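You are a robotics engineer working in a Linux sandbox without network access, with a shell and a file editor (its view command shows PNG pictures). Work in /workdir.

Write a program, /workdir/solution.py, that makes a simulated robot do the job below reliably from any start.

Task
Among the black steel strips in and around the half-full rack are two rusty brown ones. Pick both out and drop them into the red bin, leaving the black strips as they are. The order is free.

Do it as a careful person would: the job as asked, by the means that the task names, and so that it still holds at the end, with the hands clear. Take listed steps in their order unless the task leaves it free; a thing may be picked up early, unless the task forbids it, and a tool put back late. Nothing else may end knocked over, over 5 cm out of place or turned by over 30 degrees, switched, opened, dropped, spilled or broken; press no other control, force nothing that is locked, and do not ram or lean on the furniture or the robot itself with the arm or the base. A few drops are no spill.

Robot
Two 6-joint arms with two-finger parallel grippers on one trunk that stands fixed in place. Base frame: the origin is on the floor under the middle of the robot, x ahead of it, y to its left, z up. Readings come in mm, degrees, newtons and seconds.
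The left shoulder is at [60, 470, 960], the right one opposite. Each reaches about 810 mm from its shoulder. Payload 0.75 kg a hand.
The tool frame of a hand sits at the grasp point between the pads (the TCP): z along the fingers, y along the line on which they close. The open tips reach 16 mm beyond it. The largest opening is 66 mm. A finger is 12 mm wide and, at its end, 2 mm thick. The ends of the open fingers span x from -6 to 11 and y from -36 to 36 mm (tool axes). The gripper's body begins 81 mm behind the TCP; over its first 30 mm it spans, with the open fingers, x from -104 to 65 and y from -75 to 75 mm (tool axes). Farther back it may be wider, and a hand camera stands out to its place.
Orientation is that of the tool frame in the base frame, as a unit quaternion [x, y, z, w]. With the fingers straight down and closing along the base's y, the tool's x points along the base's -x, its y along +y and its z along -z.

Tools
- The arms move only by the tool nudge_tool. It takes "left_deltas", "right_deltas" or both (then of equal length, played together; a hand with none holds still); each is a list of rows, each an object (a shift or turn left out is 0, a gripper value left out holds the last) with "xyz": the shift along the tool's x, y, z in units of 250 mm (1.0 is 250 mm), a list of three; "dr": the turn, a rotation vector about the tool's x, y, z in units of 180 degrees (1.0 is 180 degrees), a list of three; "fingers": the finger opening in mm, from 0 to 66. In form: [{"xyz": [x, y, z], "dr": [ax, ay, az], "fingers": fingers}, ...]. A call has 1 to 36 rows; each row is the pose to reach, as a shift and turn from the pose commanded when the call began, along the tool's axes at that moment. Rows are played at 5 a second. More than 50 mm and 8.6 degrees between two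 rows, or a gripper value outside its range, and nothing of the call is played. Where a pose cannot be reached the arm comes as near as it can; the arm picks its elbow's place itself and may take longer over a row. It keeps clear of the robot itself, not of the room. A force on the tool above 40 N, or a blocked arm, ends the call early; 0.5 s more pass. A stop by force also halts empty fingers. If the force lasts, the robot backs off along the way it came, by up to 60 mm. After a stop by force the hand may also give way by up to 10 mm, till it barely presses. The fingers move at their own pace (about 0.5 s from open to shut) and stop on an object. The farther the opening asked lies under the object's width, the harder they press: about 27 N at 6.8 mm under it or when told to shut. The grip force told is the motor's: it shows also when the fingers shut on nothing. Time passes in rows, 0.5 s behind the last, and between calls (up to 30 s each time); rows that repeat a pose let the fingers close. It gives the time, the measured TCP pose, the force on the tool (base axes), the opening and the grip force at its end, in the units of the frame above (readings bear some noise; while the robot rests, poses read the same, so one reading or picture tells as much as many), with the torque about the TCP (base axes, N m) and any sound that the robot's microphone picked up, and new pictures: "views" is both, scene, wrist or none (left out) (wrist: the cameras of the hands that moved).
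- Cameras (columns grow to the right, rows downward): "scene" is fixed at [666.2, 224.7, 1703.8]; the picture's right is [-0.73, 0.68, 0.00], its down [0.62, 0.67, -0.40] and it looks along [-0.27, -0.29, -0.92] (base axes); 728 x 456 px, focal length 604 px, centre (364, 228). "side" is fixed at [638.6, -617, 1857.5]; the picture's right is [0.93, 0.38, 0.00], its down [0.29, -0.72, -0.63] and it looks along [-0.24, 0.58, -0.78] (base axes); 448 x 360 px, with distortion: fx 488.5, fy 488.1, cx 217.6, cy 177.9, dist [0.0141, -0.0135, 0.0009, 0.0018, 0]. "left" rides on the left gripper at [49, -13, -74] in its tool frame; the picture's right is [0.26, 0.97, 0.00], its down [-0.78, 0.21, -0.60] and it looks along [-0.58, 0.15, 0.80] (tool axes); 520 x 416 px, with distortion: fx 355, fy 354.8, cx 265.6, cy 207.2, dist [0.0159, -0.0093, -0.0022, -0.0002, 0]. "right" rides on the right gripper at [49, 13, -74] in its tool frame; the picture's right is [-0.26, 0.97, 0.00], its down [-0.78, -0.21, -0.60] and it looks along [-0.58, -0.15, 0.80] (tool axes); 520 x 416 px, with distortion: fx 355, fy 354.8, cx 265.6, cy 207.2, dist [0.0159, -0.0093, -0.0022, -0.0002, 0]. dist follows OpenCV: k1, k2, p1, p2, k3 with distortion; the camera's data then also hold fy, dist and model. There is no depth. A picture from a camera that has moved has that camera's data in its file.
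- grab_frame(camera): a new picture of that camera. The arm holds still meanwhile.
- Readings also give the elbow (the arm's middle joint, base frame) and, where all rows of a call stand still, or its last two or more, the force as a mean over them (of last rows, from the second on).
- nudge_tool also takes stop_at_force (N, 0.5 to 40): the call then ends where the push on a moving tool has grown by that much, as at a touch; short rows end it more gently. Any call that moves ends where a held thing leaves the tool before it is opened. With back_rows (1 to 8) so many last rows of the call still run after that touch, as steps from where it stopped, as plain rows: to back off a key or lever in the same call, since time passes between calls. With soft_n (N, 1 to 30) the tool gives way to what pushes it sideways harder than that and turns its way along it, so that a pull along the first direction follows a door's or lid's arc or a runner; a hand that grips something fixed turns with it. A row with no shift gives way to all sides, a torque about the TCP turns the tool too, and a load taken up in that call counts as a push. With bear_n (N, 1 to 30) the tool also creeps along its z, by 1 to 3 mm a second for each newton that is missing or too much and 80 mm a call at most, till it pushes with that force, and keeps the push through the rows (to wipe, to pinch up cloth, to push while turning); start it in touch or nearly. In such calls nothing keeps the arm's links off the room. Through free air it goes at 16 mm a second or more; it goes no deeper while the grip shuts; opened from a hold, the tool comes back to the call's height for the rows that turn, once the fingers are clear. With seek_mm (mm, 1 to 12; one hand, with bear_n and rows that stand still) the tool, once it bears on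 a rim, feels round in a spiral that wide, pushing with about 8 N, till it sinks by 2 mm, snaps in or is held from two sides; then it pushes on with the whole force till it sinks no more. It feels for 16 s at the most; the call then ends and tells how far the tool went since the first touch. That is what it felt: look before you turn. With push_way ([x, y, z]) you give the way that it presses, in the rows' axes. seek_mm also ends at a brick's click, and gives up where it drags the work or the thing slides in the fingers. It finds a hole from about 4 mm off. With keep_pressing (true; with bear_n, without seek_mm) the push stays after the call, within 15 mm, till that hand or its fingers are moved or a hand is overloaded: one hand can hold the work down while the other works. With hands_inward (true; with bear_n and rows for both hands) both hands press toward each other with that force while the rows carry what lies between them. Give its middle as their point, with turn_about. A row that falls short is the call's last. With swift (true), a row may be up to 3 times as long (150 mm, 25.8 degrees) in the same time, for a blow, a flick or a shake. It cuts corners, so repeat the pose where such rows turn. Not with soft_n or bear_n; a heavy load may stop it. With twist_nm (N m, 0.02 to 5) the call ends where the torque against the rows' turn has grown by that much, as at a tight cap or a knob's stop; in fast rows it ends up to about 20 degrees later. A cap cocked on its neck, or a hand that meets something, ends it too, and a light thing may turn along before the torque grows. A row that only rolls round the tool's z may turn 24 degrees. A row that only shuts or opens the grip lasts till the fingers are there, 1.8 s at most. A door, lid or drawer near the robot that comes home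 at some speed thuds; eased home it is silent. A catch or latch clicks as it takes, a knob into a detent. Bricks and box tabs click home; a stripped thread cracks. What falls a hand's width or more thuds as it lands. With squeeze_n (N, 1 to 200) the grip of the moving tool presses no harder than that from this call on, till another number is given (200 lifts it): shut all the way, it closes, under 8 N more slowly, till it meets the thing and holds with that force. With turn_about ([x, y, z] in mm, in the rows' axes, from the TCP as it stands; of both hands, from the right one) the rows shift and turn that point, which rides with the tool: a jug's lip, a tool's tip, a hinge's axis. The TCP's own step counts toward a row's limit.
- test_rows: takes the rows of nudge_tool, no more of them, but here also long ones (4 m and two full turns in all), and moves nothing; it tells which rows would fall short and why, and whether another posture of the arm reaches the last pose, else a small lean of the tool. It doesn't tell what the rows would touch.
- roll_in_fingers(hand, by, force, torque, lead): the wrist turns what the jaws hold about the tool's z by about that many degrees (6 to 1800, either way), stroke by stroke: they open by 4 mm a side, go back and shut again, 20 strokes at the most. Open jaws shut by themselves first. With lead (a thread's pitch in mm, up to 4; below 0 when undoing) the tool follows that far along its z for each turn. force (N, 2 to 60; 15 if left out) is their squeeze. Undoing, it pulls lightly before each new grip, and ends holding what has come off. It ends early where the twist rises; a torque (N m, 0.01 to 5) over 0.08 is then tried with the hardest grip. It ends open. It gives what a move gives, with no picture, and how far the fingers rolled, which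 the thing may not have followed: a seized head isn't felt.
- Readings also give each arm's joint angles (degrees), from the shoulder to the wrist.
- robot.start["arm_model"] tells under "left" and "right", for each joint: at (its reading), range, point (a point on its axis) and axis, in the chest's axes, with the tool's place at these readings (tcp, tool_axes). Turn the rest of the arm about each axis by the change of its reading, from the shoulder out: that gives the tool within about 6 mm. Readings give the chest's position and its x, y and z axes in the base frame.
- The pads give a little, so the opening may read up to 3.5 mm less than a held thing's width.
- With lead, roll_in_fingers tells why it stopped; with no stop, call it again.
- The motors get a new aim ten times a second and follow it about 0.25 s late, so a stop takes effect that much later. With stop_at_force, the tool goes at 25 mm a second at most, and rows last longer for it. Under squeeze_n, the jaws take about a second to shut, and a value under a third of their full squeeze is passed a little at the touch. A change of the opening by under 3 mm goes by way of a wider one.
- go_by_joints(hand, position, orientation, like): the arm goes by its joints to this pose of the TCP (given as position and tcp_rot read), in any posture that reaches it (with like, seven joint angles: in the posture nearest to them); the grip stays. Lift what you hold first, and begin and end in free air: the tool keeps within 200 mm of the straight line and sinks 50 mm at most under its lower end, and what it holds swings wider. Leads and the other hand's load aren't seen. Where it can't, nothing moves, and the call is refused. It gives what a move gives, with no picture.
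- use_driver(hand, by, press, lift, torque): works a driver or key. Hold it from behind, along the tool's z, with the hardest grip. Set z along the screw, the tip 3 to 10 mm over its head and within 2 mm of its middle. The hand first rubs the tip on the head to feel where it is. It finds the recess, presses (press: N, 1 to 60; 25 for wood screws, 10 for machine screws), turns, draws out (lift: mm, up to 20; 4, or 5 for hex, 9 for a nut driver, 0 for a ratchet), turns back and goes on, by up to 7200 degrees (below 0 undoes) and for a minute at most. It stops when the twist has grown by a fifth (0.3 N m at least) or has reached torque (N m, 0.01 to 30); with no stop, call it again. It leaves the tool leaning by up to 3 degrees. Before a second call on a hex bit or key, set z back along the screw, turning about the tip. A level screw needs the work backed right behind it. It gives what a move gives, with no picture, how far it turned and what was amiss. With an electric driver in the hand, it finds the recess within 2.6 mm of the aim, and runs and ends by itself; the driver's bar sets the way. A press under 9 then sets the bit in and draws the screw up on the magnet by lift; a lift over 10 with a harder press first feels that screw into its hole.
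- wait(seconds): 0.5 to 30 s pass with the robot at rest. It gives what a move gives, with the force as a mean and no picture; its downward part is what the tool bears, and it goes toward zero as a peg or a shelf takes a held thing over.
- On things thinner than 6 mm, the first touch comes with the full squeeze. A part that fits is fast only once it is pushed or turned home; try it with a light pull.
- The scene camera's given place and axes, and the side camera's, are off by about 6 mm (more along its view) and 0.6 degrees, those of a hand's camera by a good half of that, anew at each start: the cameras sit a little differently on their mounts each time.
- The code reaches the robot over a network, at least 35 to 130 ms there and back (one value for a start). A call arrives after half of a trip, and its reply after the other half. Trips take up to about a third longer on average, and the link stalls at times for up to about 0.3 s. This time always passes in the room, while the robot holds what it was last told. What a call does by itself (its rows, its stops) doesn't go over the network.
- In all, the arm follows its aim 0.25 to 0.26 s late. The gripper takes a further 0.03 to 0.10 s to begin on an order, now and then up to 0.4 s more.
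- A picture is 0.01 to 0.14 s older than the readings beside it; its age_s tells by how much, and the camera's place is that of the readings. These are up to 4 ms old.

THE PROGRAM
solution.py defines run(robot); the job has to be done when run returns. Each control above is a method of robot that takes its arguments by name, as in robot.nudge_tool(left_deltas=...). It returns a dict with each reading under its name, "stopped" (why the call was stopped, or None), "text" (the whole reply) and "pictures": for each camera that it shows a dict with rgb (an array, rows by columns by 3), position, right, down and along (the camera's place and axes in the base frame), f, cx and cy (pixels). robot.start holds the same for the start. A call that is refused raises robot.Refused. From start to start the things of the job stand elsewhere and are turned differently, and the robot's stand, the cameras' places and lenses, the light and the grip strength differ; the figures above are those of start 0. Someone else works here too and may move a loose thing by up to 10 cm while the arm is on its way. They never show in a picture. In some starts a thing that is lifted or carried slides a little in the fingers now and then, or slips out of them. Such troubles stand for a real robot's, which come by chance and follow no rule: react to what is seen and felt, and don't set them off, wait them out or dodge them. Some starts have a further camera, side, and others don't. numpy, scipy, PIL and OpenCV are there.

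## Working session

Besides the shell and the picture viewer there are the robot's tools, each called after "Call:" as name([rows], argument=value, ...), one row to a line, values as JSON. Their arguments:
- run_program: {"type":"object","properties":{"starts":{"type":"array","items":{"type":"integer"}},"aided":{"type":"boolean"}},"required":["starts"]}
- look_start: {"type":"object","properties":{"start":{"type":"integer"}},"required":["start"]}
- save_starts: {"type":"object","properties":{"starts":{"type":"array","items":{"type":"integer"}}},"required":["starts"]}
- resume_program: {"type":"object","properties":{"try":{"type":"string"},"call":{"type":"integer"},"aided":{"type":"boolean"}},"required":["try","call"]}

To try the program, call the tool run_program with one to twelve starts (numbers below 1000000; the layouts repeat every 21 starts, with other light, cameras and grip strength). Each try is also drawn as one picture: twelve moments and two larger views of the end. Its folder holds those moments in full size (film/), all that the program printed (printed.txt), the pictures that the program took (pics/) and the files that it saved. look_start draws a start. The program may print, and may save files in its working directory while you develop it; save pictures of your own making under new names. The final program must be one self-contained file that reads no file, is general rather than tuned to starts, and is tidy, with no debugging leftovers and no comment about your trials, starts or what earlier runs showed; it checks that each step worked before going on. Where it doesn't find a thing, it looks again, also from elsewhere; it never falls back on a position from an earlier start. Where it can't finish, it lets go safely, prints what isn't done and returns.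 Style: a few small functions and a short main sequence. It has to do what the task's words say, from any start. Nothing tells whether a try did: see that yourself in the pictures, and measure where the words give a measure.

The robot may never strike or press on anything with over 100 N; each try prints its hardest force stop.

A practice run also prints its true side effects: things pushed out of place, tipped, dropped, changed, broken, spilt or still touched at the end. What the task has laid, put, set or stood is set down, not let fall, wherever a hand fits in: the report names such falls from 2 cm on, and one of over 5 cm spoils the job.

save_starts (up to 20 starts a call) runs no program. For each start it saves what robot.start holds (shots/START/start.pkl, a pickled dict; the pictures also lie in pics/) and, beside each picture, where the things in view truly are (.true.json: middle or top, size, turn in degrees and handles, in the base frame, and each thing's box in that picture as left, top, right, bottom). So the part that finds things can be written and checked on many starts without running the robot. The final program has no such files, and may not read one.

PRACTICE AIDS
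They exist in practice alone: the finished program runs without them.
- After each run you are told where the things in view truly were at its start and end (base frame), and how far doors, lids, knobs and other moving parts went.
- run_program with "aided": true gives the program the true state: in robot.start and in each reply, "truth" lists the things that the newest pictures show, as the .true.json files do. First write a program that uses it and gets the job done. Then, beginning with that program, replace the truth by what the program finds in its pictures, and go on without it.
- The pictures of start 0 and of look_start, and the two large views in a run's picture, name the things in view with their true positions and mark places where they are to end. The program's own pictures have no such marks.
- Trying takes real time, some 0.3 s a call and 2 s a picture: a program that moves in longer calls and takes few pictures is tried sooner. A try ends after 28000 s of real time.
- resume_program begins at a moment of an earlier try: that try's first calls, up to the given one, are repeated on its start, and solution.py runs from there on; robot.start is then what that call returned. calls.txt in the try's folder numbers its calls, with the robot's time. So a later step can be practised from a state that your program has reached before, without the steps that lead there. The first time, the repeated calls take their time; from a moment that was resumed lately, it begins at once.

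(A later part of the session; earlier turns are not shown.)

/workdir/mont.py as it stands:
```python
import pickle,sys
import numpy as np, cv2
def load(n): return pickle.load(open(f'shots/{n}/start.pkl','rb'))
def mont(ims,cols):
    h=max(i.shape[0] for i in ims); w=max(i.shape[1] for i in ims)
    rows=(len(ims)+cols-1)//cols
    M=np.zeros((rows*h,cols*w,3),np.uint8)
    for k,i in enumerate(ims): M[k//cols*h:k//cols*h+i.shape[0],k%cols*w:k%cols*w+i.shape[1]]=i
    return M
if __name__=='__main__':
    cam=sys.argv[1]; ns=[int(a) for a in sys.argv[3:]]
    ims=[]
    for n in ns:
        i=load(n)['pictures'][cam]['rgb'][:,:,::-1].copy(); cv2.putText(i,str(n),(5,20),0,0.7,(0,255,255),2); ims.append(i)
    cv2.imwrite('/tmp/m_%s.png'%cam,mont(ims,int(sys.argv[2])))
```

View /tmp/z.png

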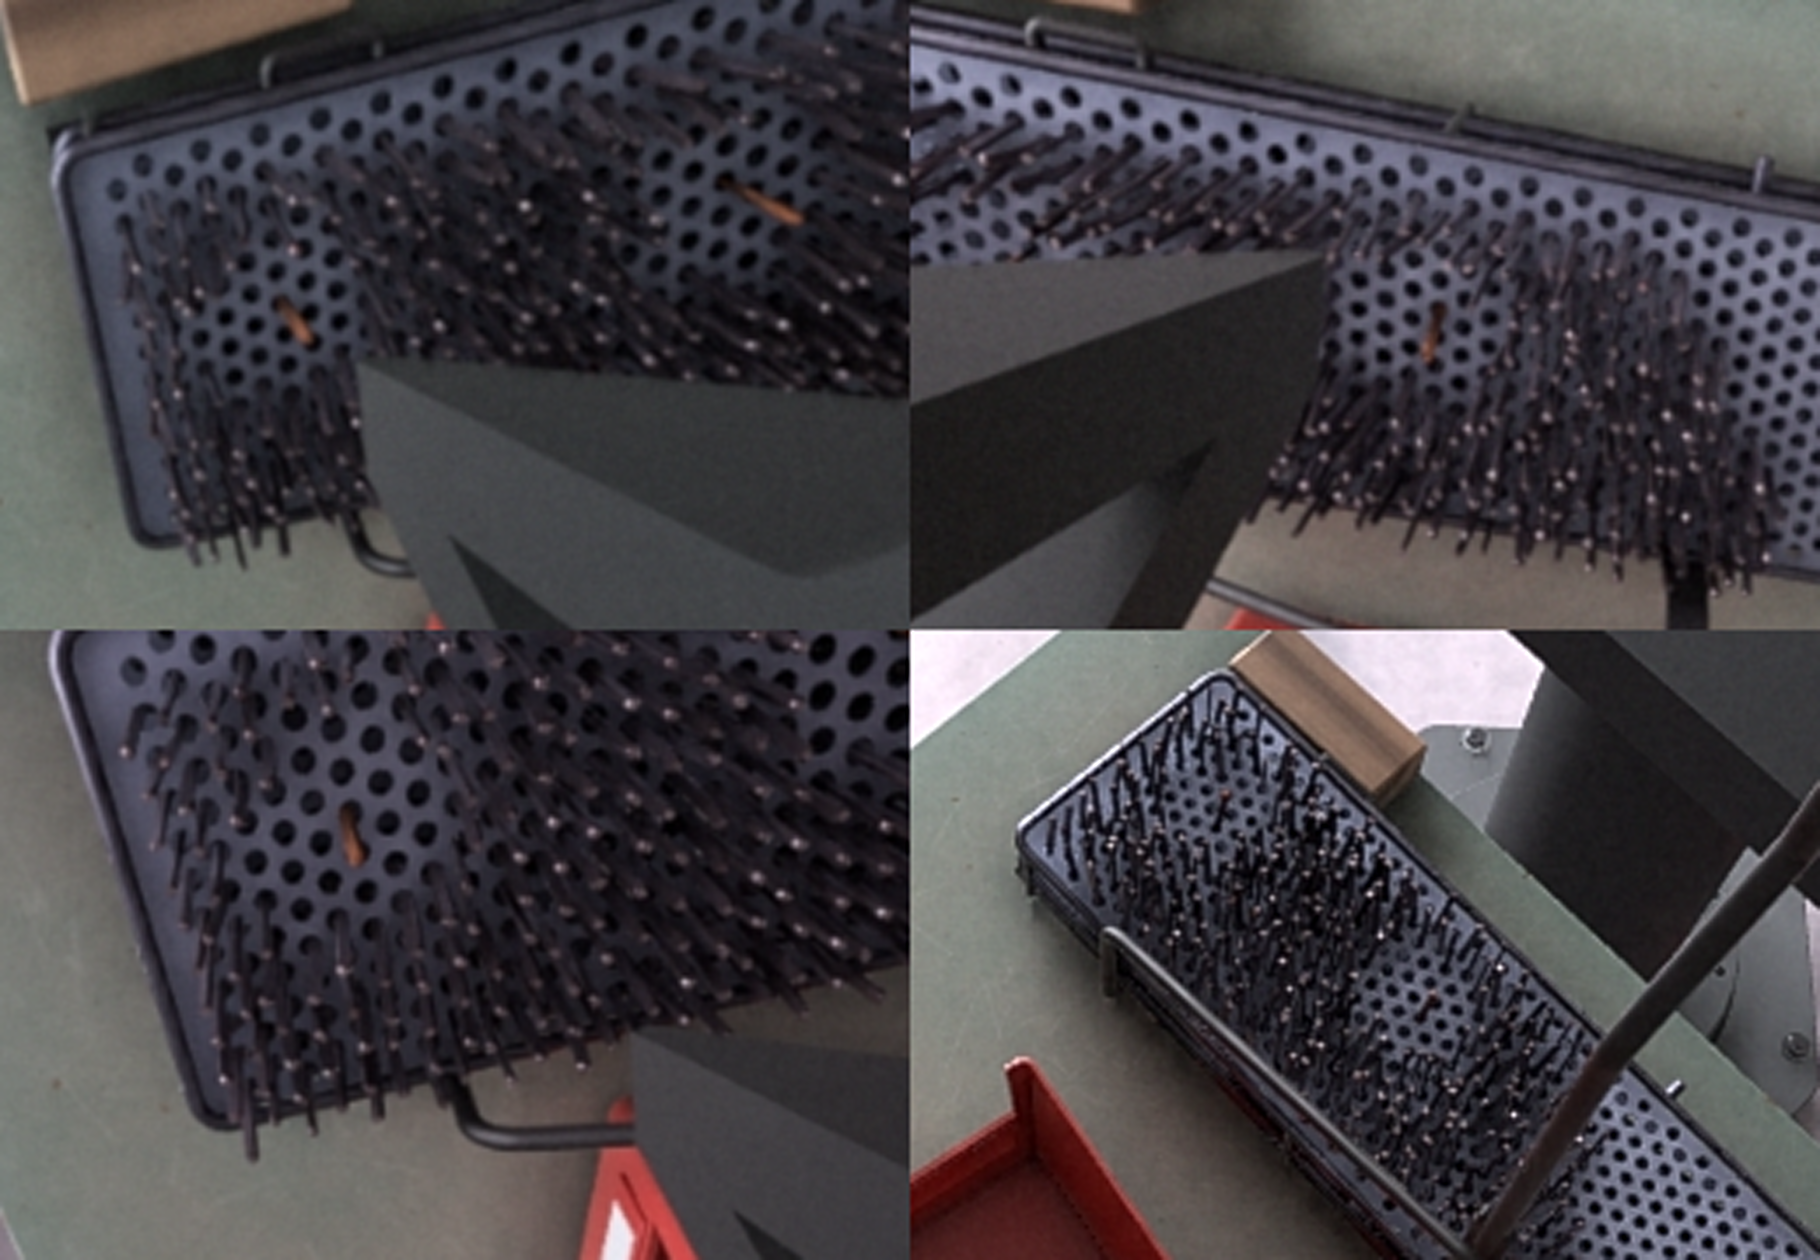

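View /tmp/m_side.png

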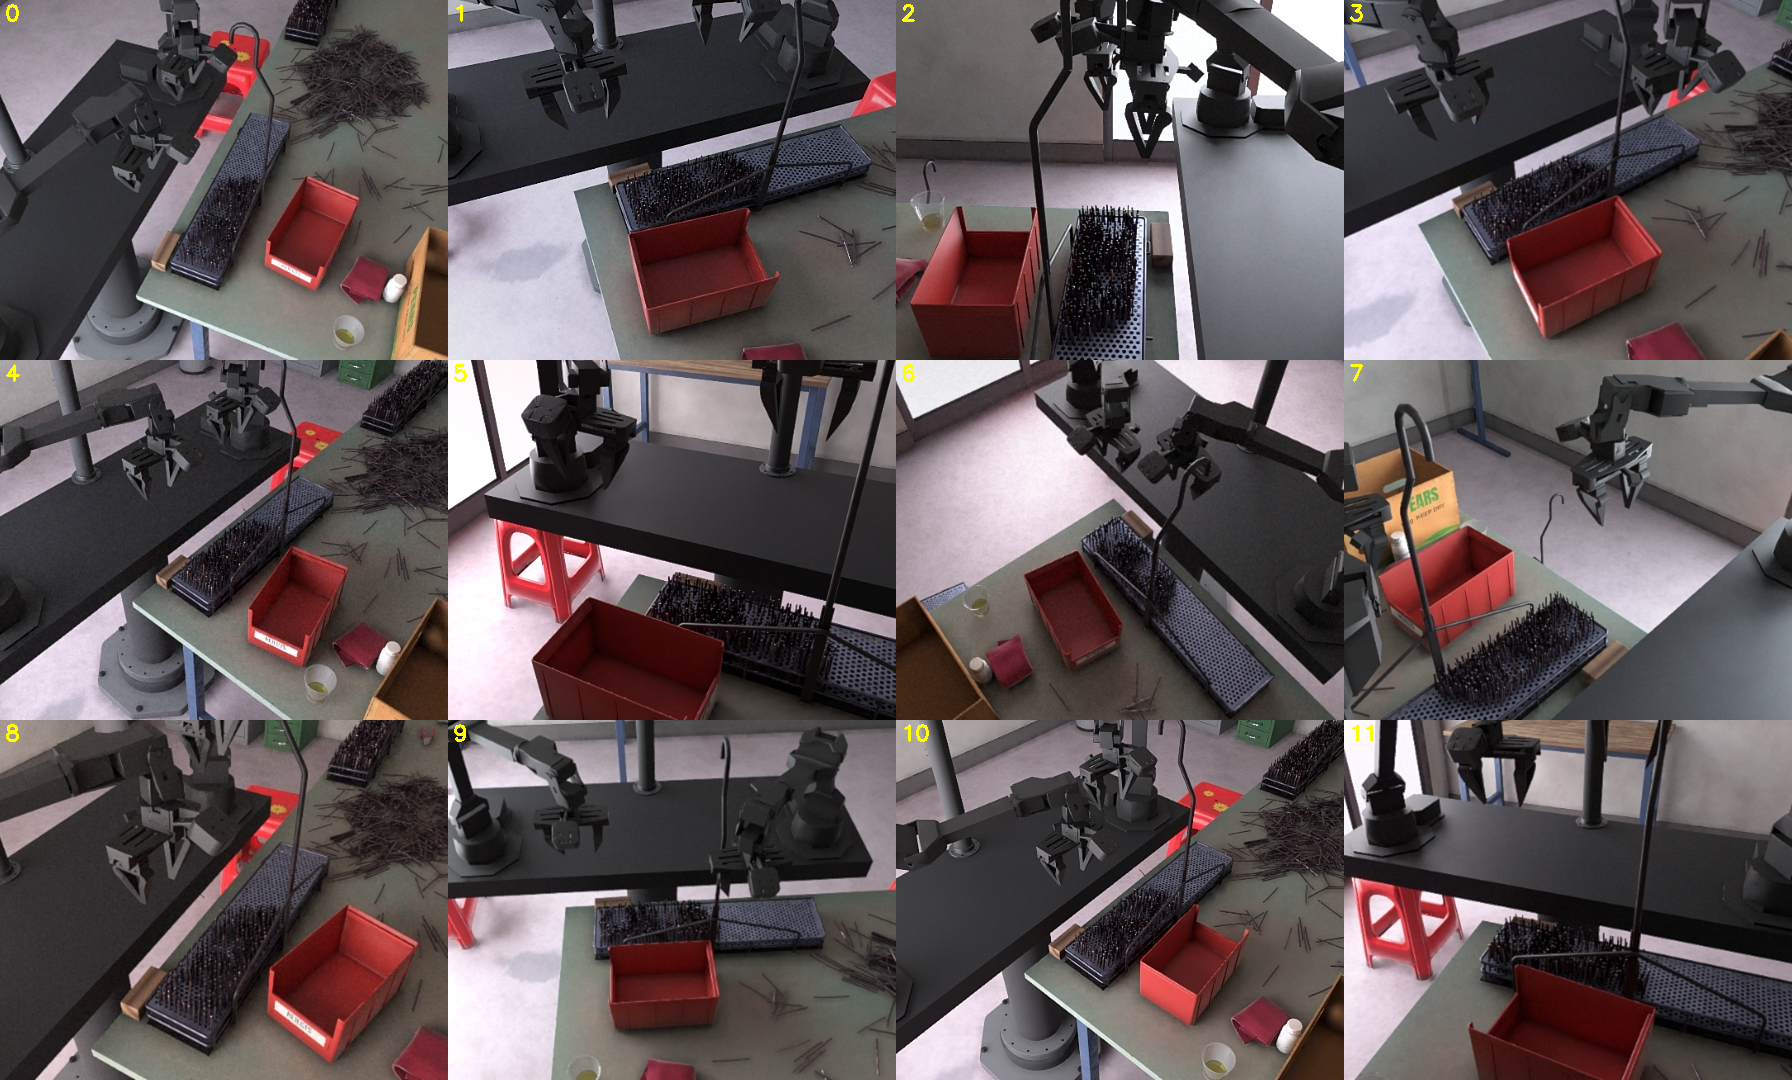

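View /tmp/m_left.png

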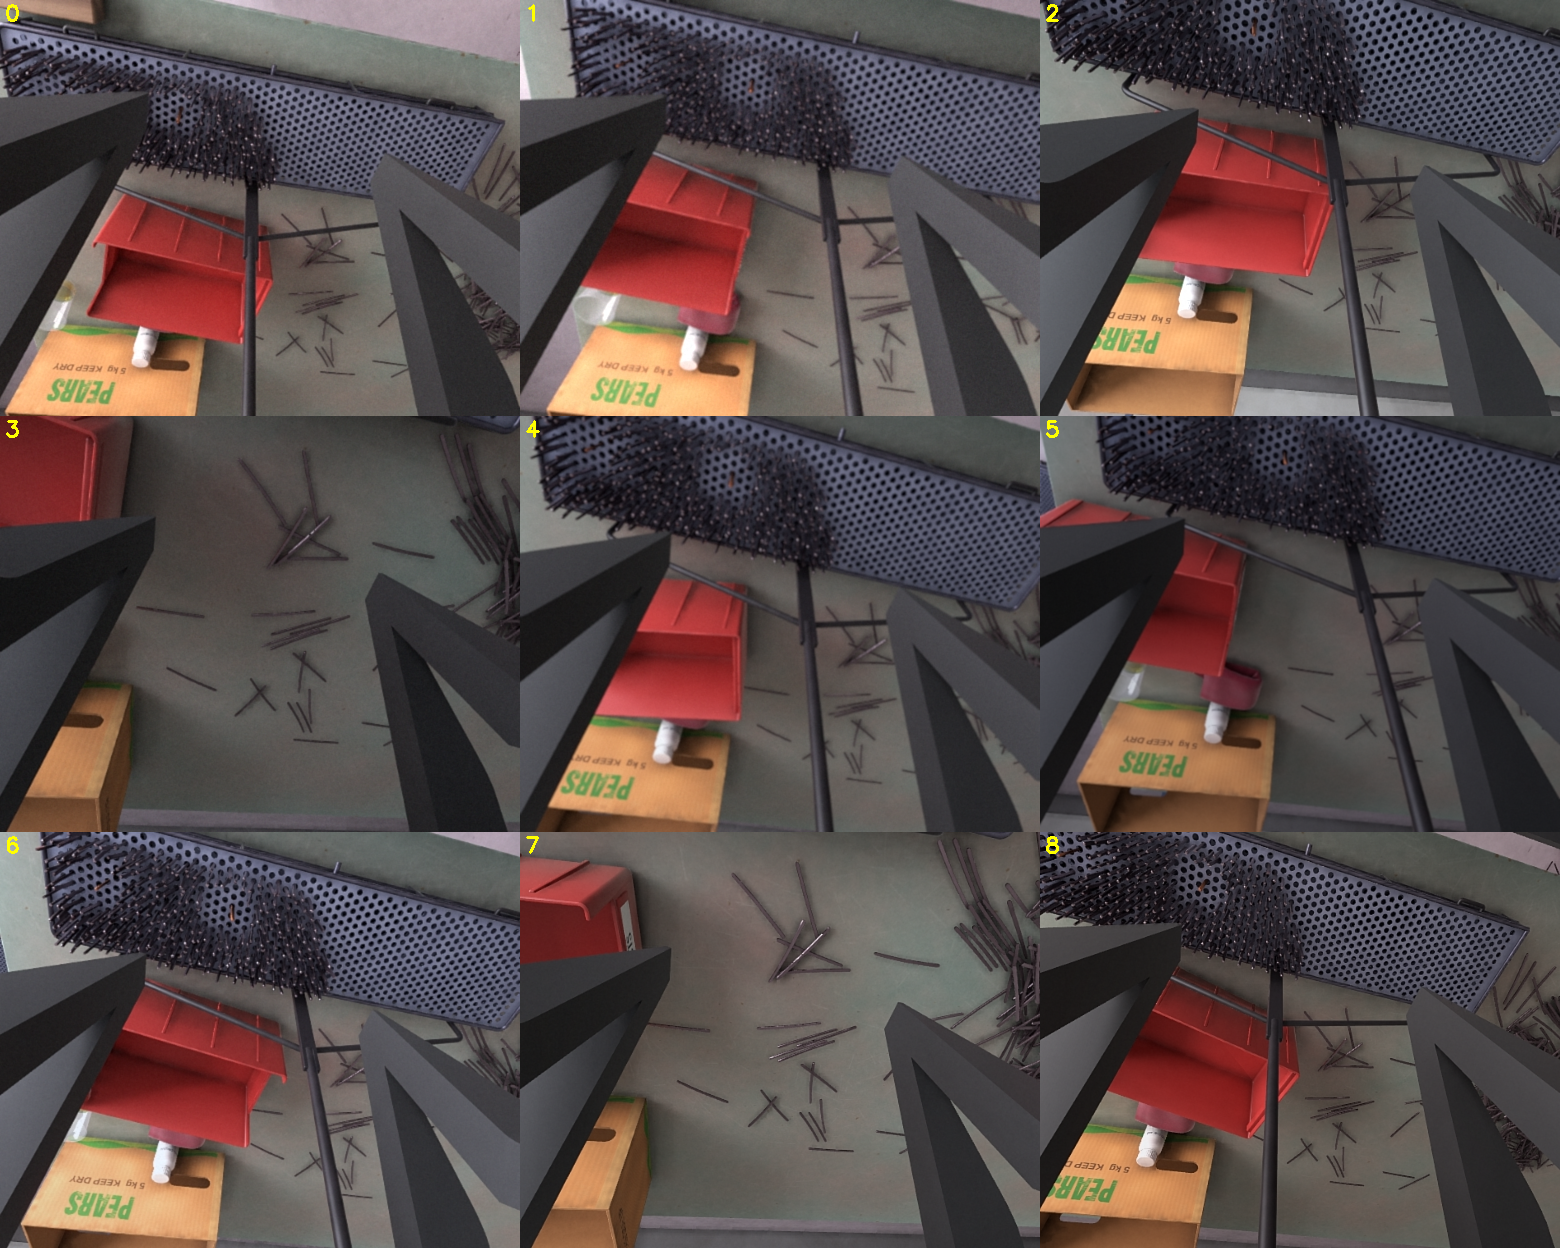

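```bash
cd /workdir; cat > geo.py <<'E'
import pickle,json
import numpy as np, cv2
from mont import load,mont
def KR(p):
    K=np.array([[p['f'],0,p['cx']],[0,p.get('fy',p['f']),p['cy']],[0,0,1]],float)
    R=np.array([p['right'],p['down'],p['along']],float)
    u,_,vt=np.linalg.svd(R); R=u@vt
    return K,R,np.array(p['position'],float),np.array(p.get('dist',np.zeros(5)),float)
def proj(p,X):
    K,R,c,d=KR(p); X=np.atleast_2d(np.array(X,float))
    return cv2.projectPoints((X-c)@R.T,np.zeros(3),np.zeros(3),K,d)[0][:,0]
def ray(p,uv):
    K,R,c,d=KR(p)
    n=cv2.undistortPoints(np.array(uv,float).reshape(-1,1,2),K,d)[:,0]
    r=np.c_[n,np.ones(len(n))]@R
    return c,r/np.linalg.norm(r,axis=1,keepdims=True)
def onz(p,uv,z):
    c,r=ray(p,uv); return c+r*((z-c[2])/r[:,2:3])
def ortho(p,z,x0,x1,y0,y1,s=1.0):
    xs=np.arange(x1,x0,-1/s); ys=np.arange(y1,y0,-1/s)
    Y,X=np.meshgrid(ys,xs)
    uv=proj(p,np.c_[X.ravel(),Y.ravel(),np.full(X.size,z)]).reshape(X.shape+(2,)).astype(np.float32)
    return cv2.remap(p['rgb'],uv[...,0],uv[...,1],cv2.INTER_CUBIC)
def truth(n,cam): return json.load(open(f'shots/{n}/pics/000_{cam}.true.json'))['things']
E
python3 -c "
from geo import *
for n in list(range(19))+[20,21,22]:
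    s=load(n); out=[]
    for cam in ('scene','right','left'):
        for t in truth(n,cam):
            if t['name']=='rusty strip':
                c=np.array(t['centre']); uv=proj(s['pictures'][cam],[c+[0,0,42.5],c-[0,0,42.5]])
                b=np.array(t['box']); out.append((cam,np.round((b[:2]+b[2:])/2-uv.mean(0),1).tolist()))
    print(n,out)
# pole views
ims=[]
for n in (0,5,6,8,10,11,15,18):
    s=load(n); i=s['pictures']['scene']['rgb'][:,:,::-1].copy(); ims.append(i)
s=load(0); 
o=ortho(s['pictures']['scene'],785,250,500,-150,450,3)[:,:,::-1]
cv2.imwrite('/tmp/o.png',o)
"
```

```text
Traceback (most recent call last):
  File "<string>", line 9, in <module>
    b=np.array(t['box']); out.append((cam,np.round((b[:2]+b[2:])/2-uv.mean(0),1).tolist()))
               ~^^^^^^^
KeyError: 'box'
```

View /tmp/o.png

```text
The path /tmp/o.png does not exist. Please provide a valid path.
```

```bash
cd /workdir; python3 -c "
from geo import *
for n in list(range(19))+[20,21,22]:
    s=load(n); out=[]
    for cam in ('scene','right','left'):
        for t in truth(n,cam):
            if t['name']=='rusty strip' and 'box' in t:
                c=np.array(t['centre']); uv=proj(s['pictures'][cam],[c+[0,0,42.5],c-[0,0,42.5]])
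                b=np.array(t['box']); out.append((cam,np.round((b[:2]+b[2:])/2-uv.mean(0),1).tolist()))
    print(n,out)
print([t for t in truth(0,'scene')][:4])
s=load(0); 
o=ortho(s['pictures']['scene'],785,250,500,-150,450,3)[:,:,::-1]
cv2.imwrite('/tmp/o.png',o)
"
```

```text
0 [('scene', [1.9, -8.7]), ('right', [7.1, 3.7]), ('right', [7.5, 2.6]), ('left', [-6.2, 15.7]), ('left', [0.5, 20.2])]
1 [('left', [13.1, 35.8]), ('left', [24.6, 47.3])]
2 [('left', [-2.6, -24.0]), ('left', [-21.5, -17.7])]
3 [('right', [-17.8, 25.5])]
4 [('right', [24.6, -6.0]), ('left', [5.4, 12.0]), ('left', [8.0, 15.1])]
5 [('left', [6.2, 1.7]), ('left', [4.5, 7.3])]
6 [('right', [2.7, -12.1]), ('left', [0.2, 12.8]), ('left', [0.8, 17.2])]
7 [('right', [22.8, -15.7])]
8 [('right', [20.0, -6.0]), ('right', [17.2, 0.4]), ('left', [-26.5, -1.3]), ('left', [-35.9, -5.7])]
9 [('right', [-14.5, 9.4])]
10 [('right', [10.8, -1.2]), ('left', [22.1, -5.0]), ('left', [20.8, 5.8])]
11 [('right', [-28.5, 30.1]), ('right', [-14.3, 27.1]), ('left', [25.8, 28.1]), ('left', [33.7, 24.3])]
12 [('right', [-4.3, -16.5]), ('left', [1.2, -5.4]), ('left', [-1.8, -5.4])]
13 [('right', [13.0, 12.7]), ('right', [11.2, 6.6]), ('left', [17.6, -18.5])]
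14 [('left', [29.6, 22.9]), ('left', [45.3, 31.8])]
15 [('right', [1.4, 11.1]), ('right', [5.7, 16.2]), ('left', [6.3, -2.4]), ('left', [5.6, -4.5])]
16 [('right', [31.6, -22.1]), ('right', [6.2, -36.0])]
17 [('scene', [-1.3, -0.0]), ('right', [-10.5, -2.0]), ('right', [-6.0, 3.1]), ('left', [7.3, 33.1]), ('left', [15.7, 27.7])]
18 [('right', [-5.8, 13.1]), ('right', [-8.6, 9.6]), ('left', [14.2, 10.5]), ('left', [18.8, 8.4])]
20 [('right', [2.0, -10.5]), ('right', [-2.2, -4.3]), ('left', [-3.4, 7.4]), ('left', [-3.6, 4.2])]
21 [('right', [8.5, 3.0]), ('right', [6.6, 1.3]), ('left', [-3.3, 38.7])]
22 [('right', [-38.4, 5.6]), ('right', [-28.3, 4.2]), ('left', [17.5, 33.3]), ('left', [26.7, 45.9])]
[{'name': 'rusty strip', 'centre': [360.0, 82.0, 788.0], 'size': [85.0, 4.0, 2.0], 'yaw': 67.0, 'tilt': 90, 'foot_top_z': [745.0, 830.0]}, {'name': 'reject bin', 'centre': [606.0, 101.0, 802.0], 'size': [150.0, 235.0, 125.0], 'yaw': -8.0, 'tilt': 0, 'foot_top_z': [740.0, 865.0], 'handles': [[589.0, -12.0, 805.0]], 'box': [244, 282, 429, 456]}, {'name': 'rusty strip', 'centre': [363.0, -48.0, 788.0], 'size': [85.0, 4.0, 2.0], 'yaw': 127.0, 'tilt': 90, 'foot_top_z': [745.0, 830.0], 'box': [386, 206, 391, 224]}, {'name': 'racked strip', 'centre': [322.0, -82.0, 788.0], 'size': [85.0, 4.0, 2.0], 'yaw': 154.0, 'tilt': 90, 'foot_top_z': [745.0, 830.0]}]
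```

View /tmp/o.png

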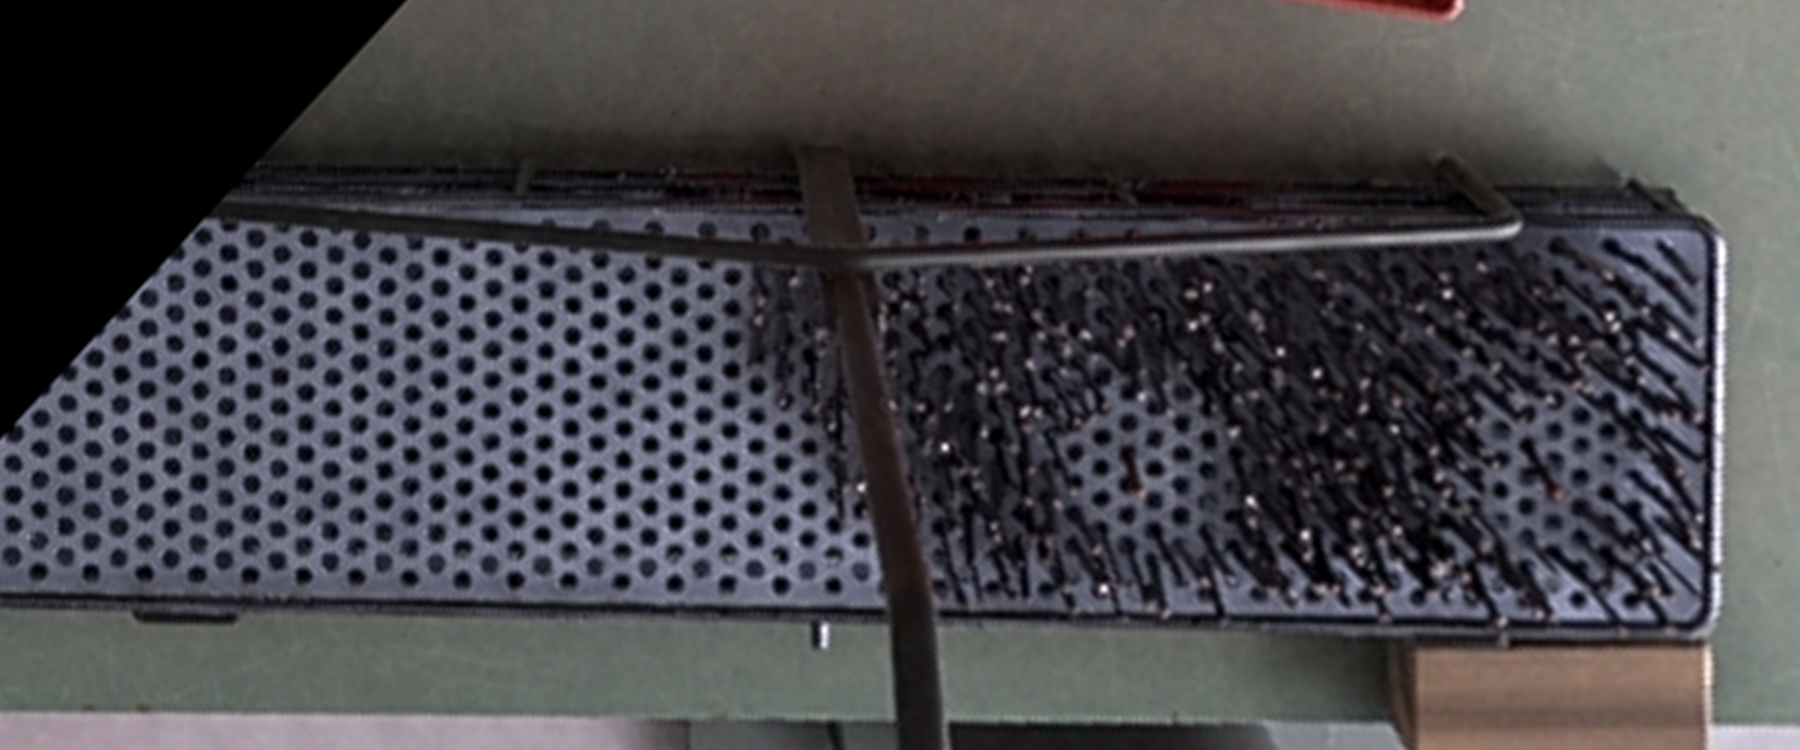

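```bash
cd /workdir; python3 -c "
from geo import *
def vert(p,y,x0,x1,z0,z1,s=1.0):
    xs=np.arange(x0,x1,1/s); zs=np.arange(z1,z0,-1/s)
    X,Z=np.meshgrid(xs,zs)
    uv=proj(p,np.c_[X.ravel(),np.full(X.size,y),Z.ravel()]).reshape(X.shape+(2,)).astype(np.float32)
    o=cv2.remap(p['rgb'],uv[...,0],uv[...,1],cv2.INTER_CUBIC)[:,:,::-1].copy()
    o=(255*(o/255.)**0.6).astype(np.uint8)
    for z in range(z0,z1,50): cv2.line(o,(0,int((z1-z)*s)),(15,int((z1-z)*s)),(0,255,255)); cv2.putText(o,str(z),(16,int((z1-z)*s)+4),0,.4,(0,255,255))
    for x in range(x0,x1,50): cv2.line(o,(int((x-x0)*s),0),(int((x-x0)*s),o.shape[0]),(0,160,160)); cv2.putText(o,str(x),(int((x-x0)*s),12),0,.4,(0,255,255))
    return o
ims=[]
for n,Y in ((2,82),(7,132),(0,82),(8,82)):
    p=load(n)['pictures']['side']; print(p['position'])
    ims.append(vert(p,Y+100,100,550,700,1450,1.1))
cv2.imwrite('/tmp/o.png',mont(ims,4))
"
```

```text
[ 280.8  673.  1400. ]
[-142.4  463.6 1508.1]
[ 638.6 -617.  1857.5]
[ 612.  -479.9 1467.8]
```

View /tmp/o.png

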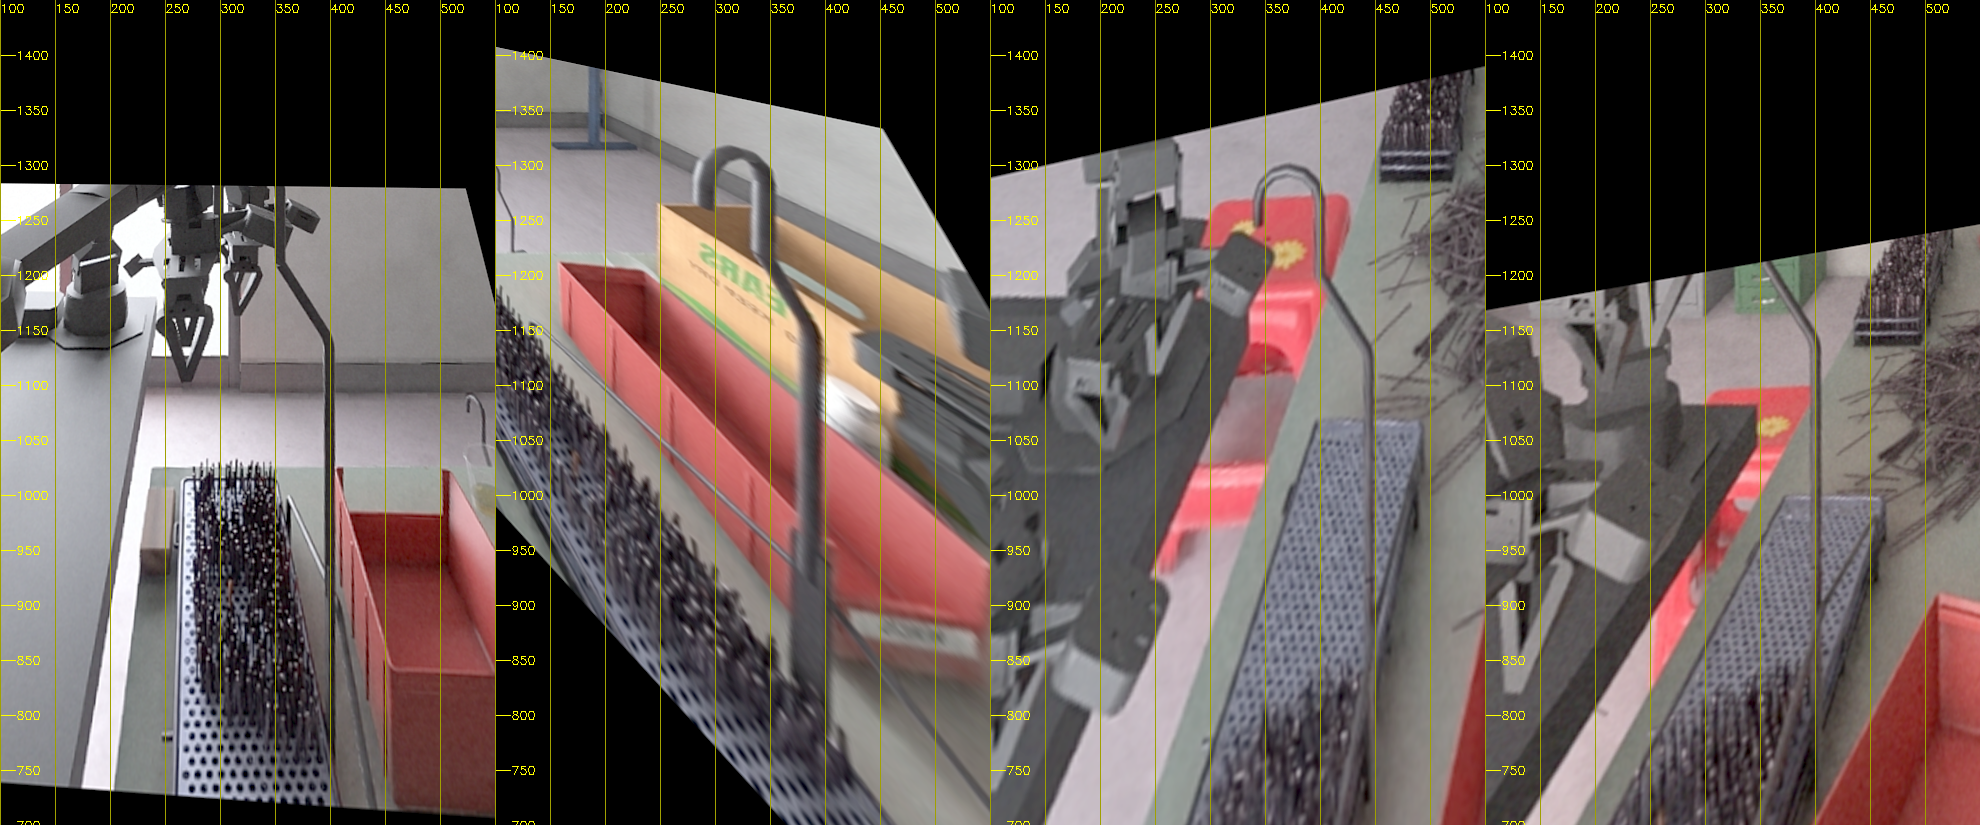

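```bash
cd /workdir; python3 -c "
from geo import *
for n in (3,7,9,16,21,13,14,20): s=load(n); print(n,s['left_position'],s['left_tcp_rot'],s['left_joint angles'],s['right_tcp_rot'],s['right_joint angles'])
"
cat > devlib.py <<'E'
import pickle, numpy as np, cv2
from scipy.spatial.transform import Rotation as Rot
LOG=[]
def log(tag,r):
    LOG.append((tag,r))
def save():
    pickle.dump(LOG,open('log.pkl','wb'))
def hand_rot(az,tilt):
    a,t=np.radians([az,tilt]); o=np.array([np.cos(a),np.sin(a),0]); up=np.array([0,0,1.])
    z=o*np.sin(t)-up*np.cos(t); x=o*np.cos(t)+up*np.sin(t)
    return Rot.from_matrix(np.c_[x,np.cross(z,x),z])
class Arm:
    def __init__(s,robot,side):
        s.robot,s.side=robot,side; s.read(robot.start); s.cp,s.cr=s.p.copy(),s.r
    def read(s,r):
        s.last=r; s.p=np.array(r[s.side+'_position'],float); s.r=Rot.from_quat(r[s.side+'_tcp_rot'])
    def rows(s,way,step=30,turn=7,fingers=None):
        rows=[]; p0,r0=s.cp,s.cr
        for p,r in way:
            p=np.array(p,float); rv=(r0.inv()*r).as_rotvec()
            n=max(1,int(np.ceil(max(np.linalg.norm(p-p0)/step,np.degrees(np.linalg.norm(rv))/turn))))
            for k in range(1,n+1):
                pk=p0+(p-p0)*k/n; rk=r0*Rot.from_rotvec(rv*k/n)
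                row={'xyz':(s.cr.inv().apply(pk-s.cp)/250).tolist(),'dr':((s.cr.inv()*rk).as_rotvec()/np.pi).tolist()}
                if fingers is not None: row['fingers']=fingers
                rows.append(row)
            p0,r0=p,r
        return rows
    def go(s,way,tag='',step=30,turn=7,fingers=None,hold=0,**kw):
        rows=s.rows(way,step,turn,fingers); rows+=[rows[-1]]*hold
        r=s.robot.nudge_tool(**{s.side+'_deltas':rows},**kw)
        s.cp,s.cr=np.array(way[-1][0],float),way[-1][1]; s.read(r); r['cmd']=(s.cp.copy(),s.cr.as_quat()); log(tag,r)
        print(tag,'t',r['time'],'err',np.round(s.p-s.cp,1),np.round(np.degrees((s.r*s.cr.inv()).as_rotvec()),1),'F',r[s.side+'_ft_force'],'w',r[s.side+'_width'],'q',r[s.side+'_joint angles'],r['stopped'])
        return r
def park_left(robot):
    L=Arm(robot,'left'); p=L.p
    if p[0]<330: L.go([((170,p[1],p[2]),L.r),((170,p[1]+130,p[2]),L.r)],'left')
    else: L.go([((p[0],p[1]+150,p[2]),L.r)],'left')
E
cat > solution.py <<'E'
import sys,os
sys.path.insert(0,'/workdir')
from devlib import *
def run(robot):
    print(os.getcwd()); log('start',robot.start)
    T=[t for t in robot.start['truth']] if 'truth' in robot.start else []
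    print(robot.start.keys()); print(str(robot.start['truth'])[:600])
    A=np.array([360,82,830.]); B=np.array([363,-48,830.])
    park_left(robot)
    R=Arm(robot,'right')
    r=R.go([((300,-80,1030),hand_rot(72,20))],'survey',views='both'); print(r['text'])
    R.go([(B+[0,0,100],hand_rot(68,20))],'B100',views='wrist')
    R.go([(B+[0,0,40],hand_rot(68,20))],'B40',views='both',fingers=18,hold=2)
    R.go([(B+[0,0,100],hand_rot(68,20)),(A+[0,0,100],hand_rot(74,20))],'A100',views='wrist')
    R.go([(A+[0,0,40],hand_rot(74,20))],'A40',views='both',hold=2)
    for d in ([3,0,0],[6,0,0],[9,0,0],[6,0,0],[3,0,0],[0,0,0],[0,3,0],[0,6,0],[0,3,0],[0,0,0],[0,0,3],[0,0,6],[0,0,3],[0,0,0]):
        R.go([(A+[0,0,40]+d,hand_rot(74,20))],'d%s'%d,views='wrist',hold=1)
    save()
E
```

```text
3 [448.4, 179.1, 1049.6] [0.001, 1.0, 0.004, -0.005] [36.9, 27.8, 0.0, 52.2, 0.0, 100.8, 36.7] [0.0, 1.0, -0.005, -0.004] [50.7, 10.3, 0.0, 78.4, 0.0, 91.9, 50.6]
7 [439.5, 312.8, 1051.0] [0.001, 1.0, 0.003, -0.005] [22.6, 10.5, 0.0, 78.3, -0.1, 91.9, 22.4] [0.0, 1.0, -0.005, -0.003] [60.9, 19.5, 0.0, 65.4, 0.0, 95.9, 60.8]
9 [452.6, 171.8, 1050.0] [0.001, 1.0, 0.004, -0.005] [37.2, 30.1, 0.0, 48.3, 0.0, 102.4, 37.1] [-0.001, 1.0, -0.005, -0.004] [50.0, 6.3, 0.0, 83.8, 0.0, 90.6, 49.9]
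16 [455.6, 168.0, 1051.8] [0.013, 1.0, 0.006, -0.006] [37.4, 31.9, 0.0, 45.0, -0.2, 104.1, 35.8] [-0.001, 1.0, -0.004, -0.004] [59.8, 11.4, 0.0, 68.9, 0.2, 100.5, 59.7]
21 [348.5, 230.9, 1052.1] [0.001, 1.0, 0.002, -0.003] [39.6, 3.3, 0.0, 87.6, 0.1, 89.7, 39.5] [0.0, 1.0, -0.005, -0.003] [60.2, 15.5, 0.0, 63.0, 0.0, 102.2, 60.1]
13 [276.6, 83.9, 1050.8] [-0.001, 1.0, 0.004, -0.004] [60.6, 17.3, 0.0, 68.6, 0.2, 94.8, 60.7] [-0.001, 1.0, -0.005, -0.003] [59.7, 9.8, 0.0, 70.1, 0.0, 100.9, 59.5]
14 [263.1, 117.4, 1051.1] [0.003, 1.0, 0.005, -0.003] [60.0, 9.7, 0.0, 79.2, 0.1, 91.8, 59.6] [0.0, 1.0, -0.005, -0.003] [51.8, 16.4, 0.0, 69.9, 0.0, 94.4, 51.7]
20 [280.1, 70.5, 1071.3] [-0.001, 1.0, 0.006, -0.003] [61.2, 21.2, 0.0, 58.7, -0.1, 101.0, 61.3] [-0.001, 1.0, -0.004, -0.003] [49.5, 3.7, 0.0, 72.6, 0.0, 104.3, 49.4]
```

Call:
run_program(starts=[0], aided=true)

```text
start 0: the program ran to its end; ended at 26 s after 20 calls; force stops 0; side effects: none; picture: runs/003_start0/film.png
truly, at the start (base frame, mm): rusty strip middle [360.0, 82.0, 788.0], turned 67.0 degrees; reject bin middle [606.0, 101.0, 802.0], turned -8.0 degrees; rusty strip middle [363.0, -48.0, 788.0], turned 127.0 degrees; racked strip middle [322.0, -82.0, 788.0], turned 154.0 degrees; racked strip middle [329.0, -91.0, 788.0], turned 42.0 degrees; racked strip middle [322.0, -66.0, 788.0], turned -166.0 degrees; racked strip middle [332.0, -83.0, 788.0], turned 164.0 degrees; racked strip middle [329.0, -75.0, 788.0], turned -34.0 degrees; racked strip middle [338.0, -92.0, 788.0], turned -80.0 degrees; racked strip middle [334.0, -65.0, 788.0], turned 33.0 degrees; racked strip middle [329.0, -57.0, 788.0], turned -40.0 degrees; racked strip middle [339.0, -74.0, 788.0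], turned 20.0 degrees; racked strip middle [343.0, -82.0, 788.0], turned 92.0 degrees; racked strip middle [324.0, -47.0, 788.0], turned 91.0 degrees; racked strip middle [348.0, -91.0, 788.0], turned 109.0 degrees; racked strip middle [344.0, -67.0, 788.0], turned -79.0 degrees
truly, at the end (base frame, mm): rusty strip middle [360.0, 82.0, 788.0], turned 67.0 degrees; reject bin middle [606.0, 101.0, 802.0], turned -8.0 degrees; rusty strip middle [363.0, -48.0, 788.0], turned 127.0 degrees; racked strip middle [385.0, 74.0, 788.0], turned 76.0 degrees; racked strip middle [334.0, 72.0, 788.0], turned -126.0 degrees; racked strip middle [341.0, 98.0, 788.0], turned -28.0 degrees; racked strip middle [334.0, 90.0, 788.0], turned -173.0 degrees; racked strip middle [364.0, 107.0, 788.0], turned -145.0 degrees; racked strip middle [381.0, 99.0, 788.0], turned 14.0 degrees; racked strip middle [356.0, 108.0, 788.0], turned 40.0 degrees; racked strip middle [390.0, 82.0, 788.0], turned 71.0 degrees; racked strip middle [359.0, 48.0, 788.0], turned 101.0 degrees; racked strip middle [329.0, 82.0, 788.0], turned -177.0 degrees; racked strip middle [350.0, 48.0, 788.0], turned 34.0 degrees; racked strip middle [331.0, 64.0, 788.0], turned -7.0 degrees; racked strip middle [389.0, 63.0, 788.0], turned -118.0 degrees
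 allow a turn about the tool's z of: [10.0, -330.0]
chest position: [-0.0, -0.1, 960.0]
chest axes: [[1.0, 0.0, 0.0], [0.0, 1.0, 0.0], [0.0, 0.0, 1.0]]
B100 t 7.6 err [-3.5 -2.   4.3] [0.1 0.  0.1] F [-9.6, -11.5, 0.1] w 65.9 q [52.4, 21.4, 0.0, 87.2, 7.0, 52.2, 160.8] None
B40 t 9.0 err [0.  1.1 7.4] [ 0.5 -0.4  0.3] F [2.1, 3.6, 6.3] w 18.1 q [52.3, 26.3, 0.0, 91.2, 7.9, 42.8, 159.2] None
A100 t 10.9 err [-0.2 -1.6  3.7] [ 0.2 -0.2 -0.1] F [-12.9, -23.5, -4.7] w 18.1 q [59.9, 46.8, 0.0, 43.4, 5.1, 70.1, 165.0] None
A40 t 12.3 err [1.7 0.7 7. ] [ 0.3 -0.4 -0.2] F [2.7, 4.8, 6.1] w 18.1 q [60.0, 48.9, 0.0, 50.3, 5.2, 60.9, 164.3] None
d[3, 0, 0] t 13.3 err [-0.9  0.6  3.3] [ 0.2 -0.3  0. ] F [-14.1, -22.8, -1.0] w 18.1 q [59.9, 49.4, 0.0, 50.1, 5.3, 60.8, 164.0] None
d[6, 0, 0] t 14.3 err [-0.9  0.5  2.7] [ 0.2 -0.3  0. ] F [-14.9, -24.4, -1.1] w 18.1 q [59.6, 49.8, 0.0, 49.4, 5.4, 61.2, 163.8] None
d[9, 0, 0] t 15.3 err [-0.8  0.8  3.2] [ 0.2 -0.3  0. ] F [-14.0, -24.0, -1.3] w 18.1 q [59.4, 50.4, 0.0, 48.2, 5.4, 61.8, 163.6] None
d[6, 0, 0] t 16.3 err [1.7 0.  1.3] [-0.1 -0.1 -0. ] F [6.8, 10.3, 4.7] w 18.1 q [59.4, 50.4, 0.0, 48.5, 5.4, 61.8, 163.6] None
d[3, 0, 0] t 17.3 err [ 1.6 -0.9 -4.1] [-0.5  0.2  0. ] F [9.4, 13.5, 3.0] w 18.1 q [59.6, 50.4, 0.0, 49.4, 5.4, 61.3, 163.7] None
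d[0, 0, 0] t 18.3 err [ 0.5 -0.2 -7.7] [-0.7  0.3 -0.1] F [9.2, 13.7, 1.4] w 18.1 q [59.9, 50.4, 0.0, 50.0, 5.4, 60.9, 164.1] None
d[0, 3, 0] t 19.3 err [ 0.3 -0.7 -3.7] [-0.2  0.1 -0.1] F [-9.4, -17.9, -2.6] w 18.1 q [60.1, 50.4, 0.0, 49.3, 5.3, 61.2, 164.3] None
d[0, 6, 0] t 20.3 err [ 0.8 -0.3  4. ] [ 0.2 -0.2 -0.1] F [-13.0, -22.4, -0.5] w 18.1 q [60.2, 50.4, 0.0, 48.0, 5.2, 61.9, 164.6] None
d[0, 3, 0] t 21.2 err [0.2 1.1 0.3] [-0.1  0.  -0.1] F [6.1, 11.6, 5.1] w 18.1 q [60.2, 50.5, 0.0, 48.6, 5.2, 61.7, 164.6] None
d[0, 0, 0] t 22.2 err [-1.1  0.6 -7.9] [-0.7  0.3  0.1] F [9.6, 18.4, 0.6] w 18.1 q [60.1, 50.5, 0.0, 50.0, 5.2, 61.0, 164.3] None
d[0, 0, 3] t 23.2 err [ -1.    0.4 -10.9] [-0.7  0.3  0.1] F [5.7, 11.8, -1.6] w 18.1 q [60.1, 50.4, 0.0, 50.0, 5.2, 61.0, 164.3] None
d[0, 0, 6] t 24.2 err [ -1.6  -0.4 -14. ] [-1.   0.5 -0. ] F [1.9, 3.9, -3.9] w 18.1 q [60.1, 50.4, 0.0, 50.0, 5.2, 61.3, 164.3] None
d[0, 0, 3] t 25.2 err [ -1.6  -0.4 -10.8] [-1.   0.5 -0. ] F [9.9, 18.8, 0.4] w 18.1 q [60.1, 50.4, 0.0, 50.0, 5.2, 61.3, 164.3] None
d[0, 0, 0] t 26.2 err [-1.2 -0.1 -9.1] [-0.9  0.3 -0.1] F [9.6, 19.1, 0.8] w 18.1 q [60.1, 50.4, 0.0, 50.3, 5.3, 60.8, 164.3] None
```

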